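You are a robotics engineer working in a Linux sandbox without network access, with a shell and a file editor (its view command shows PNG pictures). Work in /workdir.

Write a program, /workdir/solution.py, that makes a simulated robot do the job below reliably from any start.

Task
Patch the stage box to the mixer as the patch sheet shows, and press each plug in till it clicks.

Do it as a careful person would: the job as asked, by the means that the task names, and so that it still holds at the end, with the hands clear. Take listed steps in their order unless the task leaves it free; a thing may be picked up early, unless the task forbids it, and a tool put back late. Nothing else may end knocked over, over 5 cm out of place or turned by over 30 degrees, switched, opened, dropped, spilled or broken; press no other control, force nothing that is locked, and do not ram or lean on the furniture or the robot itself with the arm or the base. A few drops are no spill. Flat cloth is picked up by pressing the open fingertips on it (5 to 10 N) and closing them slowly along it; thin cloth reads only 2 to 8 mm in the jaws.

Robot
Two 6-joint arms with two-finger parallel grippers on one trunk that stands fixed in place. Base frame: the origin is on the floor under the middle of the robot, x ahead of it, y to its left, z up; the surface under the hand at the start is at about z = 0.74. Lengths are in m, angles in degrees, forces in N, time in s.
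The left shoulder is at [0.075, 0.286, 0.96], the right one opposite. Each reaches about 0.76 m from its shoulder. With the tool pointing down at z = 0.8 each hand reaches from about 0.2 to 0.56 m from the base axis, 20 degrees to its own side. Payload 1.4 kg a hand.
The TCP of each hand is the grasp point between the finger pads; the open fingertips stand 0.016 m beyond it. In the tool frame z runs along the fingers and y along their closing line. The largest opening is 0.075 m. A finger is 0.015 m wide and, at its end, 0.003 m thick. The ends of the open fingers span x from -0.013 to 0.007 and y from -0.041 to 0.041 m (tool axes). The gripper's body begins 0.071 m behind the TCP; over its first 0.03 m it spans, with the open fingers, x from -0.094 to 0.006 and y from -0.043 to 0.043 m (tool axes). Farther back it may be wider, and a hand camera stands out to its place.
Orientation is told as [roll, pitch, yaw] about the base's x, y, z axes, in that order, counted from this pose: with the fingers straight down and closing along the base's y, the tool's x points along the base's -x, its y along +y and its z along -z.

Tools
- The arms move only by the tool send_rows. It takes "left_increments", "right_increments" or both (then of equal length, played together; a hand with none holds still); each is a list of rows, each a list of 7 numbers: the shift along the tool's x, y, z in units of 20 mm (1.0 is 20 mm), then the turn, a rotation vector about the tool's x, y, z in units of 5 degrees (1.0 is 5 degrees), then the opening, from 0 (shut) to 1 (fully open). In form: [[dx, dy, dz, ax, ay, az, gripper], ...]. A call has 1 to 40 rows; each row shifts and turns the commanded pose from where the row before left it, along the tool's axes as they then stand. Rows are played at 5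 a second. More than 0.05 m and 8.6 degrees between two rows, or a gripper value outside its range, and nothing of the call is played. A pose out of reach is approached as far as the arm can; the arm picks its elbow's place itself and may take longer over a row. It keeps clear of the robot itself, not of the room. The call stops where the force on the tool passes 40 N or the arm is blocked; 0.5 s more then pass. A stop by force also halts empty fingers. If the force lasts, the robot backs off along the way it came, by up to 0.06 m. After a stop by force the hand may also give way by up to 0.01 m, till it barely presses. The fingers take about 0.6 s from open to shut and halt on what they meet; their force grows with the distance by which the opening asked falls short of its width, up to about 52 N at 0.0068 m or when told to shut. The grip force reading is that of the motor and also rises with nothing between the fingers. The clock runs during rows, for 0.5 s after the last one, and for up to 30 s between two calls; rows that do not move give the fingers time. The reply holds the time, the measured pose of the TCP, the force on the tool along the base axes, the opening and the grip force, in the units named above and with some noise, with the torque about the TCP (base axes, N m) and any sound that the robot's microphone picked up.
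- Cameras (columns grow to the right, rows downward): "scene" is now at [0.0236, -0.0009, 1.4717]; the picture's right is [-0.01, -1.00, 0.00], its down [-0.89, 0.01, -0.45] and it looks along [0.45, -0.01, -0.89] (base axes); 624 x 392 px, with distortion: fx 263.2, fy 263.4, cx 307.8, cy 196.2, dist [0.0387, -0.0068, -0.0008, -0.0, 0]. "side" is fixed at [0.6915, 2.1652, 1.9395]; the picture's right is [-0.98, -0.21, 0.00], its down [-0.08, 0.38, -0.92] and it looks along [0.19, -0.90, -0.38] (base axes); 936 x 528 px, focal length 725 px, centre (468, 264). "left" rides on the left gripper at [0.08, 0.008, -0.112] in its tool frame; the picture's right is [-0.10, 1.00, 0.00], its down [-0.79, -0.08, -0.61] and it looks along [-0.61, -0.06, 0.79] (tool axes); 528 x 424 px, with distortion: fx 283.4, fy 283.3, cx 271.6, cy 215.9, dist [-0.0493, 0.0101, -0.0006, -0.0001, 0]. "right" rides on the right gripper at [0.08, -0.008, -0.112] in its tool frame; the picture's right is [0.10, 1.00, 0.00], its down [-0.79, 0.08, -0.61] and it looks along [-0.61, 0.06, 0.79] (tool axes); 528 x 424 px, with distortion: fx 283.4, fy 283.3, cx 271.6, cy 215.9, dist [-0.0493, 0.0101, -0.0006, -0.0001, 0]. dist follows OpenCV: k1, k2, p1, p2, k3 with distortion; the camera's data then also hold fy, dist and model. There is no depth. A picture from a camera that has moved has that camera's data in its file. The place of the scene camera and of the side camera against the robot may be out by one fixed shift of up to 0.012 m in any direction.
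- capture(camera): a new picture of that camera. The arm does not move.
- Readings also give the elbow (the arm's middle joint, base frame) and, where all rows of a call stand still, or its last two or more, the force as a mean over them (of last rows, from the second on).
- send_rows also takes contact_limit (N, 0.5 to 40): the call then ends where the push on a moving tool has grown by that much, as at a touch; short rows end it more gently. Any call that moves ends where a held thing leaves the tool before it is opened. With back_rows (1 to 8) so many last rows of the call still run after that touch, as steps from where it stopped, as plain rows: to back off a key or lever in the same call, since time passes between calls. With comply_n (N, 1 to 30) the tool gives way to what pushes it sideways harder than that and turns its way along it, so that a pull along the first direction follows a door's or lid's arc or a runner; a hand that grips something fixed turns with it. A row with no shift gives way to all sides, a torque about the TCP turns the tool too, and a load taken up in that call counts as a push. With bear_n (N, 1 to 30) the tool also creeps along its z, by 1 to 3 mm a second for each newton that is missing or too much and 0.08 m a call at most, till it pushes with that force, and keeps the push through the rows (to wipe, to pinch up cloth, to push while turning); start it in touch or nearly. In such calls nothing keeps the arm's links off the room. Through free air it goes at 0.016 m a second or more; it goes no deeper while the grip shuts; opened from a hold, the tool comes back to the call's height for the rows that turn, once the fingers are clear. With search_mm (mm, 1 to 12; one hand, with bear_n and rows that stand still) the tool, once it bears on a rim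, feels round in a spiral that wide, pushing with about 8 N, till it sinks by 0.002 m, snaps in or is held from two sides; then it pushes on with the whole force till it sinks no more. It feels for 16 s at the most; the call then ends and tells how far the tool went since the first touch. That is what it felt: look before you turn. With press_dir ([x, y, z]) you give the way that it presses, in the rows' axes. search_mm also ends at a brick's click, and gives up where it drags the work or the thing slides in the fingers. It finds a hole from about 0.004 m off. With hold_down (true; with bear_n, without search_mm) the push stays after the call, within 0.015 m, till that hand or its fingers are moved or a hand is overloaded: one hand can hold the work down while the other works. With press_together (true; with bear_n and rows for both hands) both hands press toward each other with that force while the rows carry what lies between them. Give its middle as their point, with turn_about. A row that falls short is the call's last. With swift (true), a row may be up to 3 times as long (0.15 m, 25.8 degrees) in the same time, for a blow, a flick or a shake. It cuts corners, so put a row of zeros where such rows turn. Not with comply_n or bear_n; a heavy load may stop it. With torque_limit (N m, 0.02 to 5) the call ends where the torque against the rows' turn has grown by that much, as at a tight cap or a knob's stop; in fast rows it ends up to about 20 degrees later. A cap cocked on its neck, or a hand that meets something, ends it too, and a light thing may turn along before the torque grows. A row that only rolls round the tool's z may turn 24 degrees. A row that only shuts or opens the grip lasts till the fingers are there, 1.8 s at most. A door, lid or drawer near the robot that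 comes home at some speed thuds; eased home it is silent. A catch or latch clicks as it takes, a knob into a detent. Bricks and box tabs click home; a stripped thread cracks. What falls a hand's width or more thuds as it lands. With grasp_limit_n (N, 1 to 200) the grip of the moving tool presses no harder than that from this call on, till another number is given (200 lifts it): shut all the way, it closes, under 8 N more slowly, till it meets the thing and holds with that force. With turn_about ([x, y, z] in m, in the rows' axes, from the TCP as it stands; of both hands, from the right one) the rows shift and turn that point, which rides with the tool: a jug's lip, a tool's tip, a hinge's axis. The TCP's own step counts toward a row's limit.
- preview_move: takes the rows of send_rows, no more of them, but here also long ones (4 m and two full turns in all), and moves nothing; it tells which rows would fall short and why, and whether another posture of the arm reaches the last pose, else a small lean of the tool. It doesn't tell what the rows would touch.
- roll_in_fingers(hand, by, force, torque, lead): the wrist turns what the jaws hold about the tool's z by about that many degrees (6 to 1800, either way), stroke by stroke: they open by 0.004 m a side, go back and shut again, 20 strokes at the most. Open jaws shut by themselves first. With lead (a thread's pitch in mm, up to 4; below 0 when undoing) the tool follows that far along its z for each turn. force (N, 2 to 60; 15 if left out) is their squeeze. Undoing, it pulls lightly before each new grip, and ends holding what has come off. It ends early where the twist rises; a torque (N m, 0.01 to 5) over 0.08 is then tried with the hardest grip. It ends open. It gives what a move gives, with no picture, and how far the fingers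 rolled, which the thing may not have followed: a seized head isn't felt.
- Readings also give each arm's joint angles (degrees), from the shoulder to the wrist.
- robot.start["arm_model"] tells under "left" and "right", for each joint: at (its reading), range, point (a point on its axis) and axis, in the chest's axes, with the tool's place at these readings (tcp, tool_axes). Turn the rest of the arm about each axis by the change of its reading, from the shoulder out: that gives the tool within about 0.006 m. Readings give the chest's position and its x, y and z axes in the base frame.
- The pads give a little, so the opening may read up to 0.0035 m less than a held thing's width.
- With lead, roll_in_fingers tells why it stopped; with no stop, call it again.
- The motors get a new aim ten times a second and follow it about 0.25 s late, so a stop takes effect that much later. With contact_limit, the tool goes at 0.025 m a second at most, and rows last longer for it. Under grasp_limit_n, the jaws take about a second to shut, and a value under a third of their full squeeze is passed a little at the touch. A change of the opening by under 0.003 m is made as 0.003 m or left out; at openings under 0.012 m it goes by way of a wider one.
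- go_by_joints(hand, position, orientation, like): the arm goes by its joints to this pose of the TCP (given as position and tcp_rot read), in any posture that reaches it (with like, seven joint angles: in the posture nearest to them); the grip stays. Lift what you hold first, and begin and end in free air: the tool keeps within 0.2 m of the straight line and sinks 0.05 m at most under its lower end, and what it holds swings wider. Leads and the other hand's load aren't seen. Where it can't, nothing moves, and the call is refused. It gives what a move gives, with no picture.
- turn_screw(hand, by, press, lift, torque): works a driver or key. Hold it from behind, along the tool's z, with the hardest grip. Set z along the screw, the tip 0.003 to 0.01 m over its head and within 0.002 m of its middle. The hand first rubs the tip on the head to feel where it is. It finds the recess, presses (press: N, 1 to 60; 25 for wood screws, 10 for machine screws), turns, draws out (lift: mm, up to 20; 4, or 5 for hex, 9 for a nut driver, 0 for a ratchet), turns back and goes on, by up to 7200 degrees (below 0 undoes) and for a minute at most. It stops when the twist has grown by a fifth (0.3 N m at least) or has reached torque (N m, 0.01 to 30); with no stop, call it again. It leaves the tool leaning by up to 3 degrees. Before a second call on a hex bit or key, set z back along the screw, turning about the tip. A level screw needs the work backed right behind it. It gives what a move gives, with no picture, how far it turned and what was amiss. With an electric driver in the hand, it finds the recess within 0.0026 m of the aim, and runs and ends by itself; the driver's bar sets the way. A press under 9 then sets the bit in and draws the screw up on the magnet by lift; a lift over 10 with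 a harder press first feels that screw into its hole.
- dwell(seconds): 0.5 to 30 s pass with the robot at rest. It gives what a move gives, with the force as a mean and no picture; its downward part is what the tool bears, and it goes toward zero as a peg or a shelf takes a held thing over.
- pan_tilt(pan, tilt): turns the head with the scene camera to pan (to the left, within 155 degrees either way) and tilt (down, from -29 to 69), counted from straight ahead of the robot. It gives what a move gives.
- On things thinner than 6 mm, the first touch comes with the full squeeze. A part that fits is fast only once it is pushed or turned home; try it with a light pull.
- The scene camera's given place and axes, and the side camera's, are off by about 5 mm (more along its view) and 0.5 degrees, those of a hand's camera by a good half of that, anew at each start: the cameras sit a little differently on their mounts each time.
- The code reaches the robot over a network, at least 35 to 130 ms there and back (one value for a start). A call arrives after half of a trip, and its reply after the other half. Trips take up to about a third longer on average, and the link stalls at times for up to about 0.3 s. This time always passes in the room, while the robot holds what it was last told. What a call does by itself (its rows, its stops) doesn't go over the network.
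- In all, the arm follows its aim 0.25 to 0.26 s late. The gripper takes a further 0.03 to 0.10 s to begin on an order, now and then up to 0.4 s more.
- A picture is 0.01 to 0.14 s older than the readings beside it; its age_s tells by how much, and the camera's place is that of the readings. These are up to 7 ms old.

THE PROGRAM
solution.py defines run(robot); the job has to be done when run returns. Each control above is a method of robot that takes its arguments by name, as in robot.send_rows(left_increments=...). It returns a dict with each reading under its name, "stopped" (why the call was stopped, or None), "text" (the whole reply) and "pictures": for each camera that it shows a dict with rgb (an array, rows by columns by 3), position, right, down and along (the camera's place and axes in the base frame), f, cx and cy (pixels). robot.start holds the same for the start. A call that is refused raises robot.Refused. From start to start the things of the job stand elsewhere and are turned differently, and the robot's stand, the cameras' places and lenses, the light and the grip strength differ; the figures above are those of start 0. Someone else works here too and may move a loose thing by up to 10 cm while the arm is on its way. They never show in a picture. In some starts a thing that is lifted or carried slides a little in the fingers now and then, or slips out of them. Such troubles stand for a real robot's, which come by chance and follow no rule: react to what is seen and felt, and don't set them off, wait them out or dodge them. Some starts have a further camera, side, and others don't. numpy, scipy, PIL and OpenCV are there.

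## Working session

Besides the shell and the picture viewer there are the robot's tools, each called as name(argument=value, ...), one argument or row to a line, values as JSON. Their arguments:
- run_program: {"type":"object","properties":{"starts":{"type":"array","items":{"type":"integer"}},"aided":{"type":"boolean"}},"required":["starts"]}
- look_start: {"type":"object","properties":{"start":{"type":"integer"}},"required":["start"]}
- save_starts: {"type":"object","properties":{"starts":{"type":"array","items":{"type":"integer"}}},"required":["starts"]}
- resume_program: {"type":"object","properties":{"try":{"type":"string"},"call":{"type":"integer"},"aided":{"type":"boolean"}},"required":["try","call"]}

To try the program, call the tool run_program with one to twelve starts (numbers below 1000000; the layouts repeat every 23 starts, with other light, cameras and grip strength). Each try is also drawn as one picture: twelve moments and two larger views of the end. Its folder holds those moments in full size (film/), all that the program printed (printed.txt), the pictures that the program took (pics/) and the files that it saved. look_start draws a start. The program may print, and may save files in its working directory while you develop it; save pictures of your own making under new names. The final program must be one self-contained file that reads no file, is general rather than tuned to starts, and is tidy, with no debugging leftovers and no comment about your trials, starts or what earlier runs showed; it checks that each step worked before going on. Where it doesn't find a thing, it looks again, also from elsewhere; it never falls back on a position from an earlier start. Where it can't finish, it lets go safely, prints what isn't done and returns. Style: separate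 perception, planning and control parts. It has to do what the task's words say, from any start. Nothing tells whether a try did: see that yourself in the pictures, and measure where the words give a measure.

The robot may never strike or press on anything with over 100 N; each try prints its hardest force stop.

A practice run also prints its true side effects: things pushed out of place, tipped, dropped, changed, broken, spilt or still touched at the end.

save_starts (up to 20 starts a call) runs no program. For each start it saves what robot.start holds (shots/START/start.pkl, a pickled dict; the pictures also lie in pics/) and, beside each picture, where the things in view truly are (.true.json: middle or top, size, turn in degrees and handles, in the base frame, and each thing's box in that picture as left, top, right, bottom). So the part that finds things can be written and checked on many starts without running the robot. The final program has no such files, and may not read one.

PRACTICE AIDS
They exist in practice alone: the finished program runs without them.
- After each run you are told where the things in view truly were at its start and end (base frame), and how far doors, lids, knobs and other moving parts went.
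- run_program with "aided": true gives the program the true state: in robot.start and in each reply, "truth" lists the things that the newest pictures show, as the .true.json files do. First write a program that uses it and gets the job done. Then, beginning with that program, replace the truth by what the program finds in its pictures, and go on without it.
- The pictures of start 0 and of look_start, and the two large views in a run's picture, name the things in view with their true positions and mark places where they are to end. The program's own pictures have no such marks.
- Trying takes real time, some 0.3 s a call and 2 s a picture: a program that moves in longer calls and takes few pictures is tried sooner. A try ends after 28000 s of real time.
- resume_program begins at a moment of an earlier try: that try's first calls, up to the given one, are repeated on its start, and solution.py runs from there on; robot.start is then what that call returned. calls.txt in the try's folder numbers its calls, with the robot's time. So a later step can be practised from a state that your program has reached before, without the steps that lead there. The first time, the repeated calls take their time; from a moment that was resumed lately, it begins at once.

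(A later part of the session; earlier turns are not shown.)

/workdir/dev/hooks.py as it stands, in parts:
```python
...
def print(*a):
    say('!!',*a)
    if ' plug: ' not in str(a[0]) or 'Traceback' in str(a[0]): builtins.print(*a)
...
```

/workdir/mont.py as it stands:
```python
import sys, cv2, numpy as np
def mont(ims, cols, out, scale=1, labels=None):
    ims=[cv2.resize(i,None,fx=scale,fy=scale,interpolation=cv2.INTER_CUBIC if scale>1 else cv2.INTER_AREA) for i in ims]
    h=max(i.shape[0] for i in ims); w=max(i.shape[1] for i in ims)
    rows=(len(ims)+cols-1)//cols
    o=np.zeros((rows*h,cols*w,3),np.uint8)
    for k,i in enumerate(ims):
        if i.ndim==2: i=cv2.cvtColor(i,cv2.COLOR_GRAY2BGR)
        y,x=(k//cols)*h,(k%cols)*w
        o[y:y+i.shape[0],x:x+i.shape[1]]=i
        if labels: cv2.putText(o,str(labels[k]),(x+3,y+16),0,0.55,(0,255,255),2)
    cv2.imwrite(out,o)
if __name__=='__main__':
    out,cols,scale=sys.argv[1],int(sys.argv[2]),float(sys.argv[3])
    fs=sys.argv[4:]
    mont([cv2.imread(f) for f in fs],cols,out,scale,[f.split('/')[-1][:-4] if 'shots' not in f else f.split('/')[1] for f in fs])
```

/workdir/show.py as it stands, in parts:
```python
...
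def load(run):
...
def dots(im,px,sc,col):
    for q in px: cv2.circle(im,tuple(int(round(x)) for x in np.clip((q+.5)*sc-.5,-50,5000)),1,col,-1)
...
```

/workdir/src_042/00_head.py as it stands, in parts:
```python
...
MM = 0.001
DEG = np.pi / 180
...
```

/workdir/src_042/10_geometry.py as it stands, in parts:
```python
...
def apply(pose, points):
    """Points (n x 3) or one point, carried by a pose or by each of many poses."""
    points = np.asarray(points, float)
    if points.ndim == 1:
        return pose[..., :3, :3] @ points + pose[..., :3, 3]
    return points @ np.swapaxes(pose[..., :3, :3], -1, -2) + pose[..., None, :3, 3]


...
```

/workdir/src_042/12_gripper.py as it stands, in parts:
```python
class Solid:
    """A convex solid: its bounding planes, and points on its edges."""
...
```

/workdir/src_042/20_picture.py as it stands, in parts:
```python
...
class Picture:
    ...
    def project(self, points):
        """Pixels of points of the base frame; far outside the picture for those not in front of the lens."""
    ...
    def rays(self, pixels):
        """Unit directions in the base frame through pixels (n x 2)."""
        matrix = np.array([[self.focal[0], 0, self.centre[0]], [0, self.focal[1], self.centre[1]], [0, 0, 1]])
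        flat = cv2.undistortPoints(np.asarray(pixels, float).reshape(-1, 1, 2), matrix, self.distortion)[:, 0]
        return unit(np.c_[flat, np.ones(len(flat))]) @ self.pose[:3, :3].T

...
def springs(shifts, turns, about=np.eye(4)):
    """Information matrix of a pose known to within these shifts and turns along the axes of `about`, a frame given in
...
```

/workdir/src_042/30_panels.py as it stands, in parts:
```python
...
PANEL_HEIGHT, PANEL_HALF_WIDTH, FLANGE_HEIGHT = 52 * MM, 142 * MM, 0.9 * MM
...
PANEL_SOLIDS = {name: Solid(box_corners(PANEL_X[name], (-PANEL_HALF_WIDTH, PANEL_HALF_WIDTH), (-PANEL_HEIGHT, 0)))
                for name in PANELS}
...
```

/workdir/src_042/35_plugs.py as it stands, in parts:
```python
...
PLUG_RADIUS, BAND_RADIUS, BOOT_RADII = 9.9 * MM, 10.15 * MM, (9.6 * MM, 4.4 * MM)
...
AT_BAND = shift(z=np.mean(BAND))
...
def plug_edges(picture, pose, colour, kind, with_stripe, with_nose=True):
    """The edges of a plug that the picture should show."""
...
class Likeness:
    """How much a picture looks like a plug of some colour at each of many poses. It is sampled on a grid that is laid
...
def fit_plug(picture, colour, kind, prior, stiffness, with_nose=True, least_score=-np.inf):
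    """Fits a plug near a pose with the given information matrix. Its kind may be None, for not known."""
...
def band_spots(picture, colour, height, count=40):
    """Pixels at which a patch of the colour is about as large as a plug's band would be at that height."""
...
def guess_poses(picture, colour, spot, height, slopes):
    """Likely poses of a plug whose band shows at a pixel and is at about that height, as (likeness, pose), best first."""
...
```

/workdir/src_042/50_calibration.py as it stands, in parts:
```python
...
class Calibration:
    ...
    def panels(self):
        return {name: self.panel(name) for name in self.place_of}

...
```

View /workdir/v/a.png

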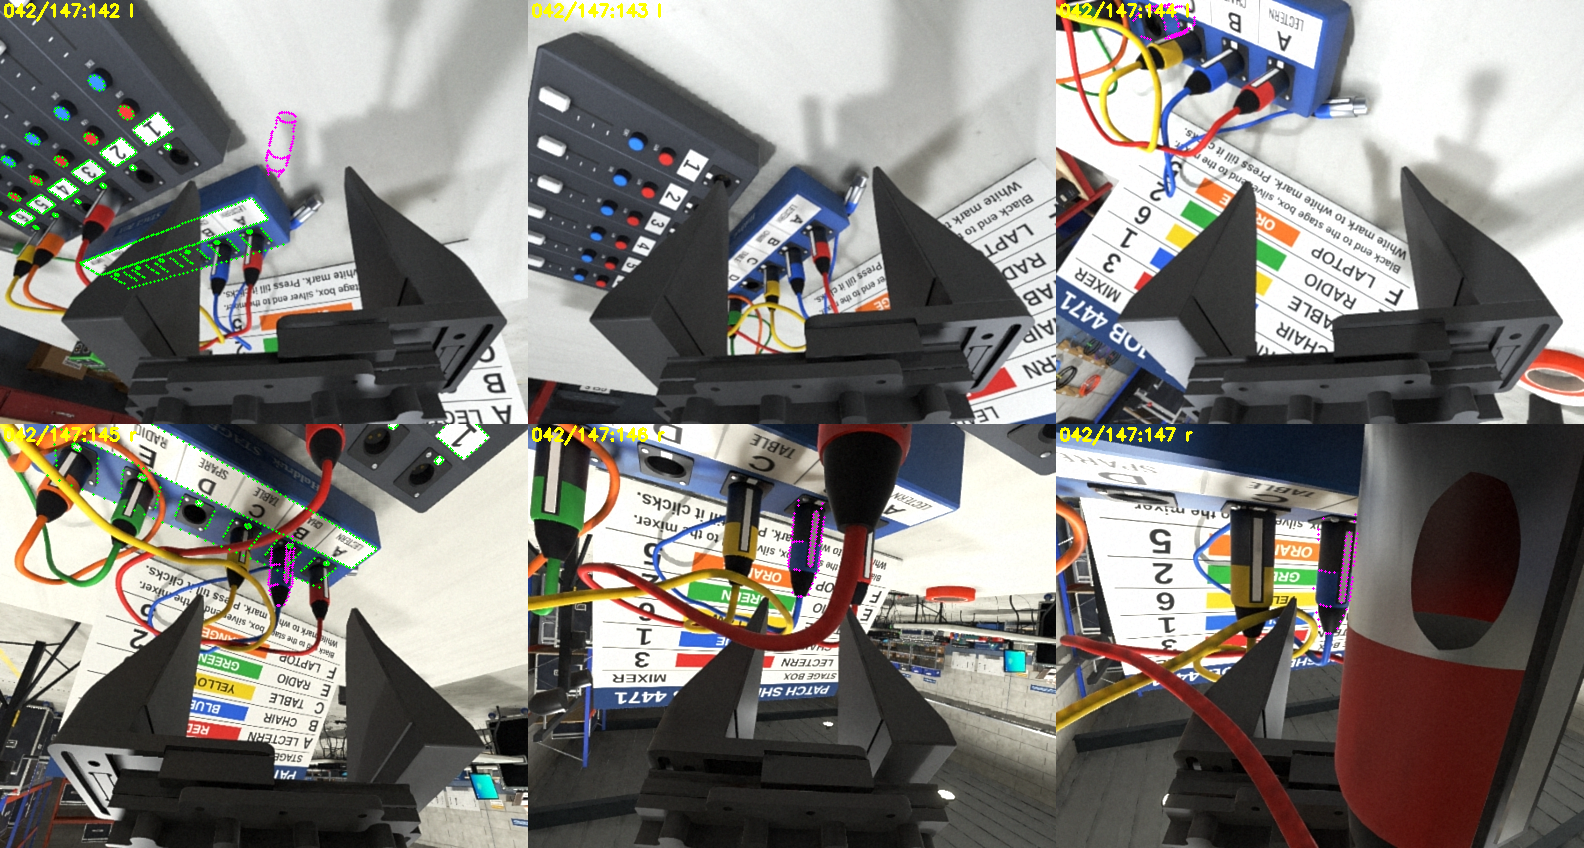

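```bash
cd /workdir && sed -n 160,196p src/35_plugs.py; sed -n 255,352p src/35_plugs.py
```

```text
                or self.share > 0.7 and self.count > 32 or self.share > 0.88 and self.count > 19)

    def convincing(self, least_score):
        """Whether the fit shows a plug where none was expected."""
        return self.count > 36 and (self.share > 0.72 and self.score > least_score
                                    or self.share > 0.6 and self.band > 0.93 and self.score > least_score - 0.3)


def fit_plug(picture, colour, kind, prior, stiffness, with_nose=True, least_score=-np.inf):
    """Fits a plug near a pose with the given information matrix. Its kind may be None, for not known."""
    starts = refine_likeness(picture, colour, prior, stiffness)
    likeness = Likeness(picture, starts[:1], colour)
    if likeness.score[0] < least_score:
        return PlugFit(Fit(prior, np.zeros((6, 6)), 0.0, 0.0), likeness)
    kind = kind or KINDS[int(likeness.front[0] > SILVER)]

    def attempt(pose, with_stripe, reaches):
        roll = step_between(prior, pose)[5]
        anchor = prior @ frame(turn(roll * Z)) if roll ** 2 * stiffness[5, 5] > 4 else prior
        fit = fit_pose(picture, lambda at: plug_edges(picture, at, colour, kind, with_stripe, with_nose), pose,
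                       stiffness, reaches, anchor)
        step = step_between(anchor, fit.pose)
        return fit.merit - 0.3 * step @ stiffness @ step, fit, with_stripe

    def attempts(poses, reaches):
        for pose in poses:
            rolled, clearness = find_stripe(picture, pose, colour)
            striped = [attempt(rolled, True, reaches)] if clearness > 0.4 else []
            yield from striped
            if clearness < 0.75 or striped[0][1].share < 0.8:
                yield attempt(unrolled(pose, prior), False, reaches)

    def best(options):
        return max(options, key=lambda option: option[0])

    chosen = best(attempts([starts[0], starts[4], prior], (6, 4, 3, 2, 2)))
    if chosen[1].share < 0.9:
def lying_poses(point, headings, slopes=0.0):
    """Poses of a plug with its band at a point and its stripe upward; the cord leaves toward each heading."""
    return frame(turn_about(Z, headings) @ turn_about(Y, np.pi / 2 - np.asarray(slopes)), point) @ inverse(AT_BAND)


def band_spots(picture, colour, height, count=40):
    """Pixels at which a patch of the colour is about as large as a plug's band would be at that height."""
    mask = picture.shade(colour)[..., 0]
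    rows, columns = np.mgrid[0:picture.height:8, 0:picture.width:8]
    points = picture.on_level(np.c_[columns.ravel(), rows.ravel()], height)
    sizes = picture.focal[0] * 2 * PLUG_RADIUS / ((points - picture.pose[:3, 3]) @ picture.pose[:3, 2])
    sizes = cv2.resize(sizes.reshape(rows.shape).astype(np.float32), mask.shape[::-1])
    merit = np.zeros_like(mask)
    for size in 13 * 1.4 ** np.arange(5):
        patch = cv2.GaussianBlur(mask, (0, 0), 0.3 * size) - cv2.GaussianBlur(mask, (0, 0), 0.9 * size)
        merit = np.where(np.abs(np.log(np.maximum(sizes, 1) / size)) < 0.18, patch, merit)
    spots = []
    while len(spots) < count:
        _, value, _, spot = cv2.minMaxLoc(merit)
        if value < 0.11:
            break
        cv2.circle(merit, spot, round(0.8 * float(sizes[spot[::-1]])), 0, -1)
        spots.append(spot)
    return spots


def guess_poses(picture, colour, spot, height, slopes):
    """Likely poses of a plug whose band shows at a pixel and is at about that height, as (likeness, pose), best first."""
    headings, slopes, offsets = (a.ravel() for a in np.meshgrid(np.arange(0, 360, 15) * DEG, np.multiply(slopes, DEG),
                                                                (-4 * MM, 0, 4 * MM), indexing="ij"))
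    poses = lying_poses(picture.on_level([spot], height + 6 * MM)[0], headings, slopes)
    side = unit(np.cross(poses[:, :3, 2], -picture.rays([spot])[0]))
    poses[:, :3, 3] += offsets[:, None] * side - 7 * MM * np.cross(side, poses[:, :3, 2])
    scores = Likeness(picture, poses, colour, unhidden=True).rough_score
    rivals = np.where(np.cos(headings - headings[:, None]) > np.cos(35 * DEG), scores, -np.inf).max(1)
    return [(scores[k], poses[k]) for k in np.argsort(-scores) if scores[k] >= rivals[k]]


def fit_at_spot(picture, colour, kind, spot, table, least_score):
    """The fit of a plug whose band shows at a pixel, or None. It may lie on the table, or else lean or hang higher up."""
    lying = springs((2.5 * MM, 4 * MM, 4 * MM), (10 * DEG, 4 * DEG, 1.0), AT_BAND)
    guess = guess_poses(picture, colour, spot, table + PLUG_RADIUS, [0])[0][1]
    fit = fit_plug(picture, colour, kind, guess, lying, least_score=least_score - 0.1)
    best, bar = (fit, fit.merit + 12) if fit.convincing(least_score) else (None, -np.inf)
    if best and best.share > 0.85:
        return best

    def leeway(pose):
        return springs((4 * MM, 4 * MM, 0.012), 17 * DEG, frame(pose[:3, :3].T @ facing(picture.rays([spot])[0]), AT_BAND[:3, 3]))

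    def edges(pose):
        return plug_edges(picture, pose, colour, kind or "female", False)

    trials = [(score, fit_pose(picture, edges, guess, leeway(guess), (6, 4, 3, 2))) for height in (0.03, 0.055, 0.08, 0.105)
              for score, guess in guess_poses(picture, colour, spot, table + height, (-35, 0, 35, 70))[:4] if score > least_score - 0.5]
    for score, trial in sorted(trials, key=lambda pair: -pair[0] - pair[1].count / 8)[:4]:
        if trial.count > 18 and not (best and best.share > 0.85):
            fit = fit_plug(picture, colour, kind, trial.pose, leeway(trial.pose), least_score=least_score)
            if fit.convincing(least_score) and fit.merit > bar and apply(fit.pose, AT_BAND[:3, 3])[2] > table:
                best, bar = fit, fit.merit
    return best


def find_plugs(picture, colour, kind, table, worth_trying, least_score):
    """The fits of all plugs of a colour (and kind, or None) that show at spots of a picture which are worth trying."""
    scores = {spot: guess_poses(picture, colour, spot, table + 0.03, (-30, 0, 40))[0][0]
              for spot in band_spots(picture, colour, table + 0.025) if worth_trying(spot)}
    found = []
    for spot in sorted(scores, key=scores.get, reverse=True)[:8]:
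        if scores[spot] > 1.5 and all(picture.off_ray(spot, apply(fit.pose, AT_BAND[:3, 3])) > 0.012 for fit in found):
            fit = fit_at_spot(picture, colour, kind, spot, table, least_score)
            if fit and worth_trying(picture.project(apply(fit.pose, AT_BAND[:3, 3]))):
                found += [fit] if all(separation(fit.pose, known.pose)[0] > 0.015 for known in found) else []
    return found


def crossing_shift(point, ray, lines):
    """The shift along a line of sight that takes a point to where earlier lines (point, ray) cross it; None if none does."""
    pulls, weights = [], []
    for other_point, other_ray in lines:
        offset, slant = np.cross(other_point - point, other_ray), np.cross(ray, other_ray)
        along = np.clip(offset @ slant / (slant @ slant + 1e-4), -0.04, 0.04)
        if np.linalg.norm(offset - along * slant) < 7 * MM:
            pulls.append(offset @ slant)
            weights.append(slant @ slant)
    return sum(pulls) / (sum(weights) + 0.04) * ray if pulls else None


def cord_points(picture, table):
    """Points low over the table at which a picture from afar shows something thin and coloured."""
    chroma = np.ptp(picture.tones, axis=2)
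    ridges = cv2.morphologyEx(chroma, cv2.MORPH_TOPHAT, np.ones((11, 11)))
    rows, columns = np.nonzero(cv2.dilate(ridges, np.ones((3, 3)))[::3, ::3] > 0.1)
    return picture.on_level(3 * np.c_[columns, rows], table + 0.02) if len(rows) else np.zeros((0, 3))
```

```bash
cd /workdir && sed -n 1,135p src/20_picture.py; sed -n 1131,1196p runs/042_start147/log.txt | grep -v "sight \[\| fit " | cut -c1-300
```

```text
# ======================================================================================================================
# Perception: pictures and edge fitting
# ======================================================================================================================

GRAY = np.ones(3) / 3
HUES = {"red": (-20, 12), "orange": (12, 35), "yellow": (35, 75), "green": (85, 165), "blue": (195, 250)}
COLOUR_MIXES = {"red": (1.2, -0.8, -0.4), "orange": (1.1, -0.2, -0.9), "yellow": (0.6, 0.6, -1.2),
                "green": (-1, 2, -1), "blue": (-1.1, -0.5, 1.6)}


class Picture:
    """One camera picture. `pose` is the camera's, `grippers` lists hand, tool pose and opening of each hand, and `panels`
    has the pose of each panel that is known."""

    def __init__(self, data):
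        self.rgb = np.asarray(data["rgb"])[..., :3]
        self.height, self.width = self.rgb.shape[:2]
        self.focal = np.array([data["f"], data.get("fy", data["f"])], float)
        self.centre = np.array([data["cx"], data["cy"]], float)
        self.distortion = np.array(data.get("dist", np.zeros(5)), float)
        u, _, v = np.linalg.svd(np.c_[data["right"], data["down"], data["along"]])
        self.pose = frame(u @ v, data["position"])
        self.grippers, self.panels = [], {}
        light = (self.rgb.astype(np.float32) / 255) ** 2.2
        self.light = cv2.GaussianBlur(light / self._white(light), (0, 0), 0.6)
        self.tones = np.minimum(self.light, 1.2) ** 0.45
        self._shades = {}

    @staticmethod
    def _white(light):
        """The colour of white. Most of any view is grey or white, so the median hue of what is not burnt out tells it."""
        pixels = light[::4, ::4].reshape(-1, 3)
        top = pixels.max(1)
        usable = pixels[(top > 0.02) & (top < 0.93)]
        if len(usable) < 50:
            return np.ones(3, np.float32)
        cast = np.median(usable / usable.mean(1, keepdims=True), 0)
        return (cast * max(np.percentile(top / cast.max(), 90), 0.2)).astype(np.float32)

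    def shade(self, colour):
        """An image of how far each pixel has a lead's colour, with its brightness, its darkest channel, and whether it
        is on a cord of another colour. Blue cords are not told there, as the stage box is blue too."""
        if colour not in self._shades:
            hue, saturation, value = cv2.split(cv2.cvtColor(self.tones, cv2.COLOR_RGB2HSV))
            vivid = np.clip((saturation - 0.28) / 0.2, 0, 1) * np.clip((value - 0.1) / 0.08, 0, 1)
            low, high = HUES[colour]
            foreign = (vivid > 0.7) & ((hue - low + 6) % 360 > high - low + 12) & ((hue + 20) % 360 < 185)
            foreign = cv2.dilate(cv2.erode(foreign.astype(np.float32), np.ones((3, 3))), np.ones((7, 7)))
            self._shades[colour] = np.dstack([vivid * ((hue - low) % 360 < high - low), value, self.tones.min(2), foreign])
        return self._shades[colour]

    def under_cords(self, points, own_colour="blue"):
        return self.sample(self.project(points), self.shade(own_colour))[..., 3] > 0.5

    def shows(self, points, margin=1.0 * MM):
        """Which points are in view and not behind a gripper."""
        seen = self.inside(self.project(points), 3)
        for hand, tool, opening in self.grippers:
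            back = inverse(tool)
            seen &= ~gripper_hides(hand, opening, apply(back, self.pose[:3, 3]), apply(back, points), margin)
        return seen

    def off_ray(self, pixel, point):
        """How far a point is from the line of sight through a pixel."""
        return np.linalg.norm(np.cross(point - self.pose[:3, 3], self.rays([pixel])[0]))

    def project(self, points):
        """Pixels of points of the base frame; far outside the picture for those not in front of the lens."""
        local = (points - self.pose[:3, 3]) @ self.pose[:3, :3]
        depth = np.maximum(local[..., 2], 1e-6)
        x, y = np.clip(local[..., 0] / depth, -2, 2), np.clip(local[..., 1] / depth, -2, 2)
        k1, k2, p1, p2, k3 = self.distortion
        r2 = x * x + y * y
        gain = 1 + r2 * (k1 + r2 * (k2 + r2 * k3))
        pixels = np.stack([x * gain + 2 * p1 * x * y + p2 * (r2 + 2 * x * x),
                           y * gain + p1 * (r2 + 2 * y * y) + 2 * p2 * x * y], -1) * self.focal + self.centre
        return np.where(((local[..., 2] > 0.01) & (r2 < 2.5))[..., None], pixels, -1000.0)

    def rays(self, pixels):
        """Unit directions in the base frame through pixels (n x 2)."""
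        matrix = np.array([[self.focal[0], 0, self.centre[0]], [0, self.focal[1], self.centre[1]], [0, 0, 1]])
        flat = cv2.undistortPoints(np.asarray(pixels, float).reshape(-1, 1, 2), matrix, self.distortion)[:, 0]
        return unit(np.c_[flat, np.ones(len(flat))]) @ self.pose[:3, :3].T

    def on_level(self, pixels, height):
        """Where the rays through pixels meet a level plane."""
        rays, eye = self.rays(pixels), self.pose[:3, 3]
        return eye + rays * ((height - eye[2]) / np.minimum(rays[:, 2], -1e-3))[:, None]

    def inside(self, pixels, margin=1):
        return ((pixels[..., 0] >= margin) & (pixels[..., 0] <= self.width - 1 - margin)
                & (pixels[..., 1] >= margin) & (pixels[..., 1] <= self.height - 1 - margin))

    def sample(self, pixels, image=None, method=cv2.INTER_LINEAR):
        image = self.light if image is None else image
        flat = pixels.reshape(-1, 2).astype(np.float32)
        width = min(len(flat), 4096)
        padded = np.resize(flat, (-(-len(flat) // width), width, 2))
        values = cv2.remap(image, padded, None, method).reshape((-1,) + image.shape[2:])
        return values[:len(flat)].reshape(pixels.shape[:-1] + image.shape[2:])

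    def flatten(self, pose, x_range, y_range, pitch, image=None):
        """The plane z = 0 of a pose as an image, x upward and y to the left, and the mask of what is in view."""
        x = np.arange(x_range[1], x_range[0], -pitch) - pitch / 2
        y = np.arange(y_range[1], y_range[0], -pitch) - pitch / 2
        pixels = self.project(pose[:3, 3] + x[:, None, None] * pose[:3, 0] + y[None, :, None] * pose[:3, 1])
        return self.sample(pixels, image), self.inside(pixels)


class Edges:
    """Points on the edges of a model: their tangent, the way to the brighter side, the colour mix in which that side
    is brighter, a weight, and whether either side may be the brighter one."""

    def __init__(self):
        self.parts = []

    def add(self, points, tangent, brighter, mix=GRAY, weight=1.0, either=False):
        points = np.atleast_2d(points)
        columns = [np.broadcast_to(np.asarray(c, float), points.shape) for c in (points, tangent, brighter, mix)]
        self.parts.append(np.hstack(columns + [np.broadcast_to([weight, either], (len(points), 2))]))

    def add_line(self, a, b, spacing, brighter, **more):
        a, b = np.asarray(a, float), np.asarray(b, float)
        count = max(1, round(np.linalg.norm(b - a) / spacing))
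        self.add(a + ((np.arange(count) + 0.5) / count)[:, None] * (b - a), unit(b - a), brighter, **more)

    def add_rectangle(self, middle, along, across, spacing, bright=True, **more):
        """A rectangle of half sides `along` and `across`, brighter or darker than its surroundings."""
        for out, side in ((along, across), (-along, across), (across, along), (-across, along)):
            short = side - 1.0 * MM * unit(side)
            self.add_line(middle + out - short, middle + out + short, spacing, unit(out) * (-1 if bright else 1), **more)

    def add_circle(self, middle, radius, count, bright=True, **more):
        out = ring(np.arange(count) * 2 * np.pi / count)
        self.add(middle + radius * out, np.cross(Z, out), -out if bright else out, **more)
!! blue male plug: the blue male plug does not go in
> recover blue male plug call1596 t1969 cpu140
> put_down blue male plug call1596 t1969 cpu140
> inspect () call1610 t1990 cpu141
 pic236 mixer share 1.00 n190/190 [ 0.4  0.1  0.3 -0.2  0.2  0.2]
 pic237 mixer share 1.00 n281/281 [-0.5  1.2 -1.3  0.   0.   0.3]
 look_into_sockets {'orange male plug': np.float64(0.3), 'red male plug': np.float64(0.3), 'yellow male plug': np.float64(0.3)}
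 pic238 stage box share 0.41 n63/155 [-10.3   3.1  -4.8  -1.1   1.6   3. ]
 pic239 stage box share 0.34 n51/151 [-10.8   6.1  -2.3   0.1  -1.2   1.8]
 > find_panel_again ('stage box',) call1625 t2033 cpu144
  add_sight pic240 right stage box s0.98 [ 541.9 -103.3  794.3] NEW PLACE
 pic241 stage box share 0.97 n195/200 [ 1.8  1.8 -0.1 -0.2  0.1  0.1]
 pic242 stage box share 0.98 n191/194 [-0.2 -0.4 -0.6  0.1 -0.  -0.1]
 pic243 stage box share 0.92 n179/196 [ 0.4  3.  -1.   0.3  0.6  0.1]
 pic244 stage box share 0.99 n116/118 [-0.1 -0.6 -0.4  0.  -0.  -0.2]
 look_into_sockets {'green female plug': np.float64(0.3), 'orange female plug': np.float64(-0.7), 'yellow female plug': np.float64(1.5), 'red female plug': np.float64(1.7)}
 !! orange male plug: not home in its socket
 !! green female plug: not home in its socket
 !! blue female plug: not home in its socket
 !! yellow female plug: not home in its socket
 !! red female plug: not home in its socket
> pick green female plug call1639 t2077 cpu148
```

```bash
cd /workdir && cat > t89.py <<'EOF'
from show import *
np.set_printoptions(precision=2,suppress=True,linewidth=200)
L,pic,d=load('042_start147');table=L['panels']['mixer'][2,3]-PANEL_HEIGHT
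for n,px in ((142,(298,220)),(143,(322,205)),(144,(268,108))):
    p=pic(n);sp=band_spots(p,'blue',table+.025)
    sc={s:guess_poses(p,'blue',s,table+.03,(-30,0,40))[0][0] for s in sp}
    print(n,[(s,round(float(sc[s]),1)) for s in sorted(sc,key=sc.get,reverse=True)[:12]])
    s=min(sp,key=lambda s:np.hypot(*np.subtract(s,px)));print(' nearest',s,sc[s],-p.rays([s])[0,2])
    for s in (s,px):
        for score,g in guess_poses(p,'blue',s,table+PLUG_RADIUS,[0])[:3]:
            f=fit_plug(p,'blue','male',g,springs((2.5*MM,4*MM,4*MM),(10*DEG,4*DEG,1.0),AT_BAND))
            print('  ',s,'%.1f'%score,g[:3,2],'share %.2f n%.0f sc%.1f band %.2f fr%.2f'%(f.share,f.count,f.score,f.band,f.front),f.pose[:3,3]*1000,f.pose[:3,2])
EOF
python3 t89.py; cat > t90.py <<'EOF'
import re,glob,numpy as np
S={}
for d in sorted(glob.glob('runs/03[45]_start*')+glob.glob('runs/04[0-9]_start*')):
    cur=None;ep=[]
    for i,l in enumerate(open(d+'/log.txt')):
        m=re.match(r'> pick (\w+) (\w+)',l)
        if m: cur=(d[5:],m.group(1),m.group(2),i);S[cur]=[]
        if '> try_socket' in l or '> inspect' in l or 'look_into' in l: cur=None
        m=re.match(r'\s*pic\d+ \w+ fit (\w+) (\w+) share ([\d.]+) n(\d+) sc([-\d.]+) fr([\d.]+) ',l)
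        if m and cur and 'BAD' not in l and int(m.group(4))>30: S[cur].append(float(m.group(6)))
for kind in ('female','male'):
    a=np.concatenate([v for k,v in S.items() if k[2]==kind]);print(kind,np.percentile(a,[0,1,5,25,50,75,95,99,100]))
    r=sorted((np.median(v),k,v) for k,v in S.items() if k[2]==kind and len(v)>=5)
    print(len(r))
    for x in (r[-6:] if kind=='female' else r[:8]): print('  ',x)
EOF
python3 t90.py
```

```text
142 [((34, 143), 3.3), ((236, 240), 3.2), ((6, 160), 3.1), ((62, 113), 3.1), ((206, 250), 3.1), ((97, 82), 2.8), ((243, 251), 2.5), ((221, 272), 2.5), ((271, 243), 2.5), ((222, 261), 2.2), ((215, 313), 2.0), ((239, 293), 1.8)]
 nearest (293, 225) 1.712604686828411 0.6634361440382073
   (293, 225) 1.8 [-1.  0.  0.] share 0.55 n22 sc1.4 band 0.67 fr1.00 [620.18  26.74 745.78] [-0.98  0.19  0.12]
   (293, 225) 1.4 [ 0.71 -0.71  0.  ] share 0.62 n47 sc0.3 band 0.79 fr0.76 [572.05  65.15 750.18] [ 0.49 -0.87 -0.02]
   (293, 225) -1.4 [0.26 0.97 0.  ] share 0.58 n22 sc-0.7 band 0.77 frnan [600.     5.62 747.39] [-0.28  0.96  0.03]
   (298, 220) 1.8 [-1.  0.  0.] share 0.26 n18 sc1.8 band 0.61 fr0.99 [613.81  37.8  747.9 ] [-0.98 -0.07  0.16]
   (298, 220) 1.0 [ 0.5  -0.87  0.  ] share 0.54 n44 sc0.5 band 0.30 fr0.92 [575.79  73.56 757.69] [ 0.51 -0.85 -0.13]
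143 [((248, 258), 3.4), ((68, 236), 3.3), ((59, 258), 3.3), ((228, 275), 3.3), ((51, 277), 3.3), ((79, 210), 3.2), ((210, 289), 3.2), ((272, 239), 3.2), ((92, 180), 3.1), ((221, 293), 3.0), ((231, 292), 3.0), ((109, 147), 2.9)]
 nearest (317, 208) 1.6613933495002922 0.7255588682032301
   (317, 208) 1.1 [-0.97  0.26  0.  ] share 0.52 n22 sc1.2 band 0.84 fr0.89 [614.75  19.09 748.52] [-0.84  0.54  0.05]
   (317, 208) 1.0 [ 0.71 -0.71  0.  ] share 0.54 n22 sc0.8 band 0.80 fr0.82 [570.69  66.07 754.2 ] [ 0.53 -0.84 -0.07]
   (317, 208) -1.7 [0.26 0.97 0.  ] share 0.56 n23 sc0.7 band 0.77 frnan [581.91   1.84 750.52] [ 0.24  0.97 -0.06]
   (322, 205) 2.1 [ 0.5  -0.87  0.  ] share 0.64 n51 sc0.7 band 0.85 fr0.81 [571.53  65.52 752.75] [ 0.49 -0.87 -0.04]
   (322, 205) 1.9 [-1.  0.  0.] share 0.35 n26 sc1.5 band 0.64 fr0.94 [618.78  30.53 745.54] [-0.98  0.17  0.12]
144 [((115, 21), 3.3), ((156, 43), 3.3), ((199, 67), 3.1), ((88, 38), 3.1), ((80, 24), 3.0), ((76, 0), 3.0), ((200, 50), 2.9), ((135, 60), 2.9), ((150, 27), 2.8), ((160, 76), 2.6), ((125, 95), 2.5), ((176, 75), 2.5)]
 nearest (263, 109) 1.7643013115666057 0.817067002284234
   (263, 109) 1.7 [-1.  0.  0.] share 0.45 n21 sc1.9 band 0.84 fr1.00 [618.68  32.46 745.46] [-0.99  0.09  0.12]
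   (263, 109) 0.6 [ 0.87 -0.5   0.  ] share 0.68 n33 sc0.4 band 0.88 fr1.01 [571.06  66.94 753.41] [ 0.5  -0.86 -0.07]
   (268, 108) 2.1 [-0.97 -0.26  0.  ] share 0.29 n22 sc2.0 band 0.76 fr0.99 [618.64  40.84 739.59] [-0.96 -0.18  0.21]
   (268, 108) 1.0 [ 0.5  -0.87  0.  ] share 0.42 n23 sc0.3 band 0.87 fr0.94 [573.19  67.11 750.69] [ 0.48 -0.87 -0.05]
female [0.04 0.08 0.11 0.17 0.22 0.27 0.34 0.38 0.73]
299
   (np.float64(0.275), ('040_start97', 'green', 'female', 38), [0.21, 0.23, 0.33, 0.31, 0.26, 0.24, 0.15, 0.15, 0.29, 0.3, 0.31, 0.32])
   (np.float64(0.275), ('042_start150', 'blue', 'female', 117), [0.36, 0.32, 0.28, 0.2, 0.16, 0.16, 0.29, 0.27])
   (np.float64(0.275), ('042_start150', 'green', 'female', 43), [0.3, 0.29, 0.3, 0.26, 0.2, 0.19, 0.16, 0.18, 0.36, 0.4, 0.33, 0.25])
   (np.float64(0.28), ('034_start68', 'blue', 'female', 108), [0.34, 0.35, 0.16, 0.2, 0.26, 0.3])
   (np.float64(0.28), ('042_start122', 'yellow', 'female', 262), [0.29, 0.29, 0.16, 0.08, 0.31, 0.27])
   (np.float64(0.3), ('034_start75', 'green', 'female', 35), [0.31, 0.32, 0.34, 0.34, 0.22, 0.19, 0.16, 0.17, 0.31, 0.3, 0.3, 0.28])
male [0.11 0.18 0.25 0.4  0.52 0.66 0.81 0.92 1.31]
282
   (np.float64(0.25), ('042_start147', 'blue', 'male', 511), [0.24, 0.19, 0.25, 0.3, 0.31, 0.18, 0.19, 0.17, 0.11, 0.27, 0.26, 0.28, 0.26])
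   (np.float64(0.31), ('034_start67', 'blue', 'male', 571), [0.75, 0.35, 0.16, 0.2, 0.26, 0.27, 0.57, 0.84])
   (np.float64(0.325), ('034_start72', 'orange', 'male', 262), [0.76, 0.61, 0.24, 0.21, 0.25, 0.25, 0.4, 0.64])
   (np.float64(0.325), ('034_start79', 'orange', 'male', 256), [0.61, 0.54, 0.25, 0.24, 0.21, 0.19, 0.4, 0.68])
   (np.float64(0.325), ('042_start129', 'orange', 'male', 227), [0.59, 0.47, 0.27, 0.23, 0.23, 0.22, 0.38, 0.67])
   (np.float64(0.33), ('040_start127', 'yellow', 'male', 519), [0.4, 0.3, 0.31, 0.33, 0.73])
   (np.float64(0.34), ('040_start123', 'yellow', 'male', 512), [0.53, 0.5, 0.28, 0.29, 0.28, 0.34, 0.69])
   (np.float64(0.34), ('040_start127', 'red', 'male', 446), [0.47, 0.42, 0.25, 0.24, 0.67, 0.18, 0.34, 0.34, 0.22, 0.33, 0.35, 0.39, 0.68])
```

```bash
cd /workdir && grep -h "^!!" runs/04[012]_start*/log.txt | grep " plug: " | sed 's/!! [a-z]* [a-z]* plug: //; s/\(red\|blue\|green\|orange\|yellow\) //; s/\(left\|right\) //' | sort | uniq -c | sort -rn; grep -c "nowhere" runs/04[012]_start*/log.txt | grep -v ":0"; cat > t91.py <<'EOF'
import re,glob,numpy as np
S=[]
for d in sorted(glob.glob('runs/03[245]_start*')+glob.glob('runs/04[0-9]_start*')):
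    cur=None;v=[]
    for i,l in enumerate(open(d+'/log.txt')):
        m=re.match(r'> pick (\w+) (\w+)',l)
        if m: cur=(d[5:],m.group(1),m.group(2));v=[]
        m=re.match(r'\s*pic\d+ \w+ fit (\w+) (\w+) share ([\d.]+) n(\d+) sc([-\d.]+) fr([\d.]+) ',l)
        if m and cur and 'BAD' not in l: v.append(float(m.group(6)))
        if 'press 0N' in l and cur: S.append((np.percentile(v,80),len(v),cur,i))
        if '> inspect' in l: break
for kind in ('female','male'):
    r=sorted(x for x in S if x[2][2]==kind and x[2][:2]!=('042_start147','blue'))
    print(kind,len(r),np.percentile([x[0] for x in r],[1,5,50,95,99]))
    for x in (r[-5:] if kind=='female' else r[:8]): print('  ',x)
print([x for x in S if x[2][:2]==('042_start147','blue')][:5])
EOF
python3 t91.py; grep -n "PANEL_SOLIDS" -B1 -A6 src/30_panels.py | head -60
```

```text
     11 the hand did not get to its place
      8 the hand missed the male plug
      8 the female plug is not in the hand
      5 the male plug is not in the hand
      5 the male plug does not go in
      4 the male plug is nowhere to be seen
      4 the female plug does not go in
      4 the arm was held up on its way
      3 the male plug has turned in the fingers
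      2 the stage box is not where it was
      2 the hand does not see the female plug
      2 the hand cannot reach its place
      1 the mixer is not where it was
      1 the female plug has turned in the fingers
      1 no free way for the arm
runs/041_start109/log.txt:2
runs/041_start112/log.txt:1
runs/042_start147/log.txt:1
female 458 [0.1917 0.216  0.26   0.292  0.31  ]
   (np.float64(0.31), 17, ('034_start75', 'green', 'female'), 106)
   (np.float64(0.314), 19, ('032_start73', 'green', 'female'), 119)
   (np.float64(0.316), 10, ('042_start150', 'red', 'female'), 410)
   (np.float64(0.316), 18, ('034_start69', 'green', 'female'), 112)
   (np.float64(0.34400000000000003), 17, ('040_start103', 'green', 'female'), 105)
male 412 [0.40088 0.4411  0.57    0.76    0.8178 ]
   (np.float64(0.39), 41, ('032_start73', 'yellow', 'male'), 771)
   (np.float64(0.39), 43, ('032_start73', 'yellow', 'male'), 778)
   (np.float64(0.398), 17, ('040_start103', 'yellow', 'male'), 571)
   (np.float64(0.4), 10, ('041_start98', 'yellow', 'male'), 532)
   (np.float64(0.4), 20, ('034_start72', 'orange', 'male'), 361)
   (np.float64(0.408), 12, ('040_start103', 'yellow', 'male'), 540)
   (np.float64(0.41), 11, ('032_start81', 'yellow', 'male'), 603)
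   (np.float64(0.41400000000000015), 39, ('032_start73', 'yellow', 'male'), 751)
[(np.float64(0.266), 10, ('042_start147', 'blue', 'female'), 150), (np.float64(0.27), 19, ('042_start147', 'blue', 'male'), 612), (np.float64(0.27), 20, ('042_start147', 'blue', 'male'), 617), (np.float64(0.264), 24, ('042_start147', 'blue', 'male'), 653), (np.float64(0.26200000000000007), 25, ('042_start147', 'blue', 'male'), 658)]
11-PANEL_X = {"mixer": (-155 * MM, 25 * MM), "stage box": (-58 * MM, 25 * MM)}
12:PANEL_SOLIDS = {name: Solid(box_corners(PANEL_X[name], (-PANEL_HALF_WIDTH, PANEL_HALF_WIDTH), (-PANEL_HEIGHT, 0)))
13-                for name in PANELS}
14-NOMINAL_TABLE = 0.74
15-
16-
17-def behind_panels(panels, eyes, points, margin):
18-    """Which points are hidden by panels, given by their poses and grown by a margin."""
19:    return np.any([PANEL_SOLIDS[name].hides(apply(inverse(pose), eyes), apply(inverse(pose), points), margin)
20-                   for name, pose in panels.items()], 0)
21-
22-
23-def panel_edges(name):
24-    edges = Edges()
25-    for y in SOCKET_Y:
```

```bash
cd /workdir && cat > t92.py <<'EOF'
from show import *
np.set_printoptions(precision=2,suppress=True,linewidth=200)
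L,pic,d=load('042_start147');table=L['panels']['mixer'][2,3]-PANEL_HEIGHT
ims=[]
for n,px in ((142,(298,220)),(143,(322,205)),(144,(268,108))):
    p=pic(n)
    g=[g for s,g in guess_poses(p,'blue',px,table+PLUG_RADIUS,[0]) if g[1,2]<-.6][0]
    f=fit_plug(p,'blue','male',g,springs((2.5*MM,4*MM,4*MM),(10*DEG,4*DEG,1.0),AT_BAND))
    print(Likeness(p,f.pose[None],'blue').shown.sum(1))
    sc=5;im=cv2.resize(np.ascontiguousarray(p.rgb[...,::-1]),None,fx=sc,fy=sc,interpolation=cv2.INTER_CUBIC)
    dots(im,p.project(apply(f.pose,plug_edges(p,f.pose,'blue','male',f.with_stripe)[:,:3])),sc,(255,0,255))
    dots(im,p.project(apply(p.panels['stage box'],Solid(PANEL_SOLIDS['stage box'].points[:8],.003).points)),sc,(0,255,0))
    x,y=np.multiply(px,sc);ims.append(im[y-280:y+280,x-280:x+280])
mont(ims,3,'v/a.png',1,['','',''])
EOF
python3 t92.py
```

```text
[18 18 18 18 18 18 18 18 18 18 18 18 18 18 15 12]
[17 17 18 18 18 18 18 18 18 17 17 11  9  8  6  3]
[18 18 18 18 18 18 18 18 18 18 18 13 11  9  7  9]
```

View /workdir/v/a.png

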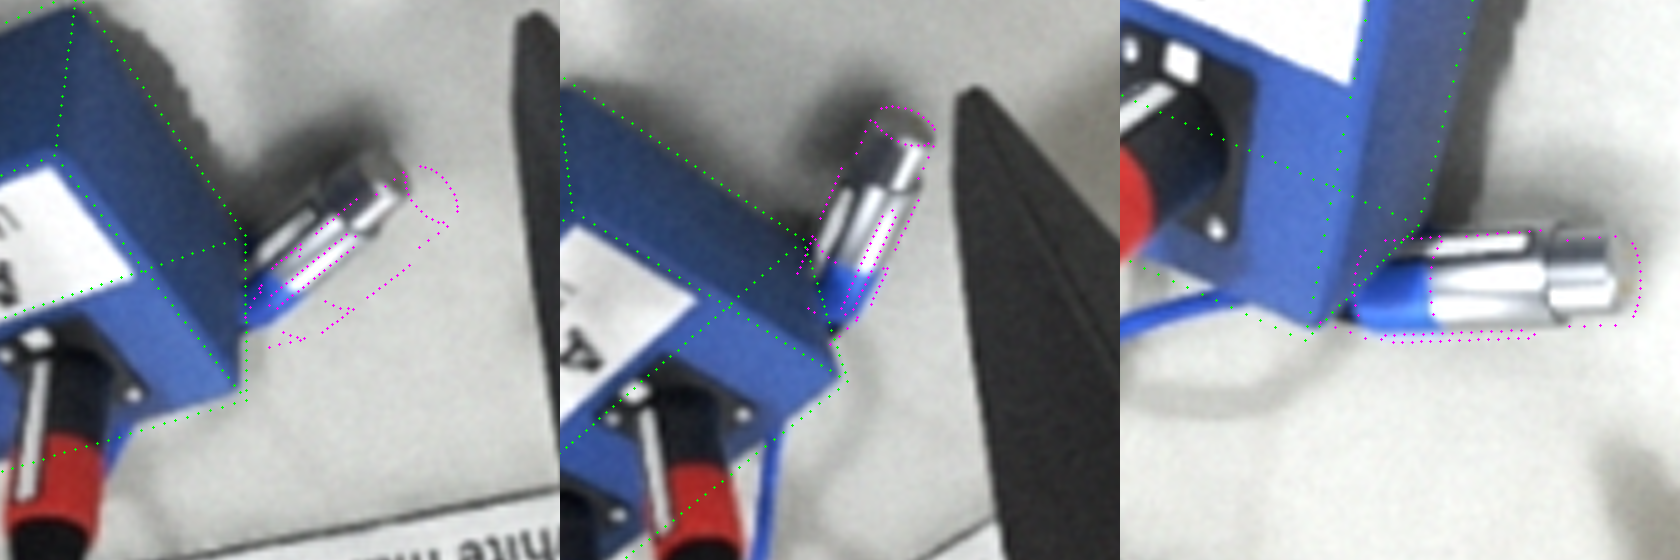

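```bash
cd /workdir && wc -l src/* && grep -n "def \|^class " src/80_job.py
```

```text
    44 src/00_head.py
   137 src/10_geometry.py
    73 src/12_gripper.py
   249 src/20_picture.py
   142 src/30_panels.py
   350 src/35_plugs.py
    74 src/40_sheet.py
    87 src/50_calibration.py
   247 src/60_space.py
   369 src/65_grasps.py
   151 src/70_control.py
   810 src/80_job.py
  2733 total
13:def odds_near(points, hint, spread):
17:class Plug:
21:    def __init__(self, colour, kind, socket_name):
28:    def __str__(self):
31:    def socket(self, calibration):
34:    def middle(self):
37:    def mismatch(self, fit):
43:    def note(self, fit, picture, afresh=False):
53:    def note_find(self, fit, picture, table):
64:class Job:
67:    def __init__(self, robot):
77:    def posture(self, hand):
80:    def travel(self, hand, joints, opening=None, stride=3):
96:    def route(self, hand, joints):
100:    def give_way(self, hand):
105:    def travel_to(self, hand, pose, opening=None):
111:    def park(self, hand):
114:    def retire(self, hand):
122:    def view(self, hand, target, distance, orientation, opening=None):
129:    def look_down(self, target, distance, wobble=0.0, slant=0.0):
136:    def places(self):
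142:    def sweep(self, points, odds, count, wobble=0.0):
162:    def mixer_row(self):
169:    def note_panel(self, picture, name, fit, leeway):
174:    def sight_panels(self, picture, leeway):
182:    def calibrate(self):
203:    def find_panel_again(self, name):
215:    def panels_in_place(self, picture):
225:    def read_sheet(self):
256:    def loose_plugs(self):
259:    def scan(self, picture, colours, near=None):
263:        def worth_trying(spot):
280:    def survey(self):
287:    def look_closely(self, plug):
305:    def look_into_sockets(self, plugs):
329:    def locate(self, plug):
354:    def refit(self, plug, picture, shifts, turns, about=AT_BAND, at_socket=False):
371:    def trailed(self, plug, point):
378:    def planner(self, plug):
387:    def neighbours(self, *plugs):
391:    def in_hand(self):
395:    def check_grip(self, plug):
399:    def study_grasp(self, plug, at_socket=False):
415:    def close_in(self, plug, hand, planned, grasp, seen):
424:    def let_go(self, hand):
431:    def pull_aside(self, plug, hand, way):
441:    def stretch(self, plug, way, **options):
448:    def tug(self, plug):
456:    def free_cord(self, plug):
470:    def pick(self, plug):
498:    def may_be_entwined(self, plug):
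503:    def lift_clear(self, plug, planner):
515:    def put_down(self, plug):
523:    def hand_over(self, plug, planner):
551:    def sight_socket(self, plug):
564:    def hover(self, plug, socket, height):
570:    def line_up(self, plug, aside, detour):
584:    def press(self, plug, socket, held, depth, force):
594:    def nose_enters(self, plug, socket, held):
607:    def bear_down(self, plug, socket, held):
619:    def drive_home(self, plug, socket, held):
632:    def try_socket(self, plug, aside, detour):
645:    def find_way_in(self, plug, planner):
655:    def insert(self, plug, planner):
671:    def press_again(self, plug):
678:    def leave_seated(self, plug):
689:    def advance(self, plug):
701:    def recover(self, plug, trouble):
717:    def patch(self, plug):
735:    def off_mixer(self, plug):
740:    def crosses_row(self, female):
744:    def awkwardness(self, plug):
758:    def patch_all(self):
766:    def inspect(self):
779:    def work(self):
788:    def withdraw(self):
799:def run(robot):
```

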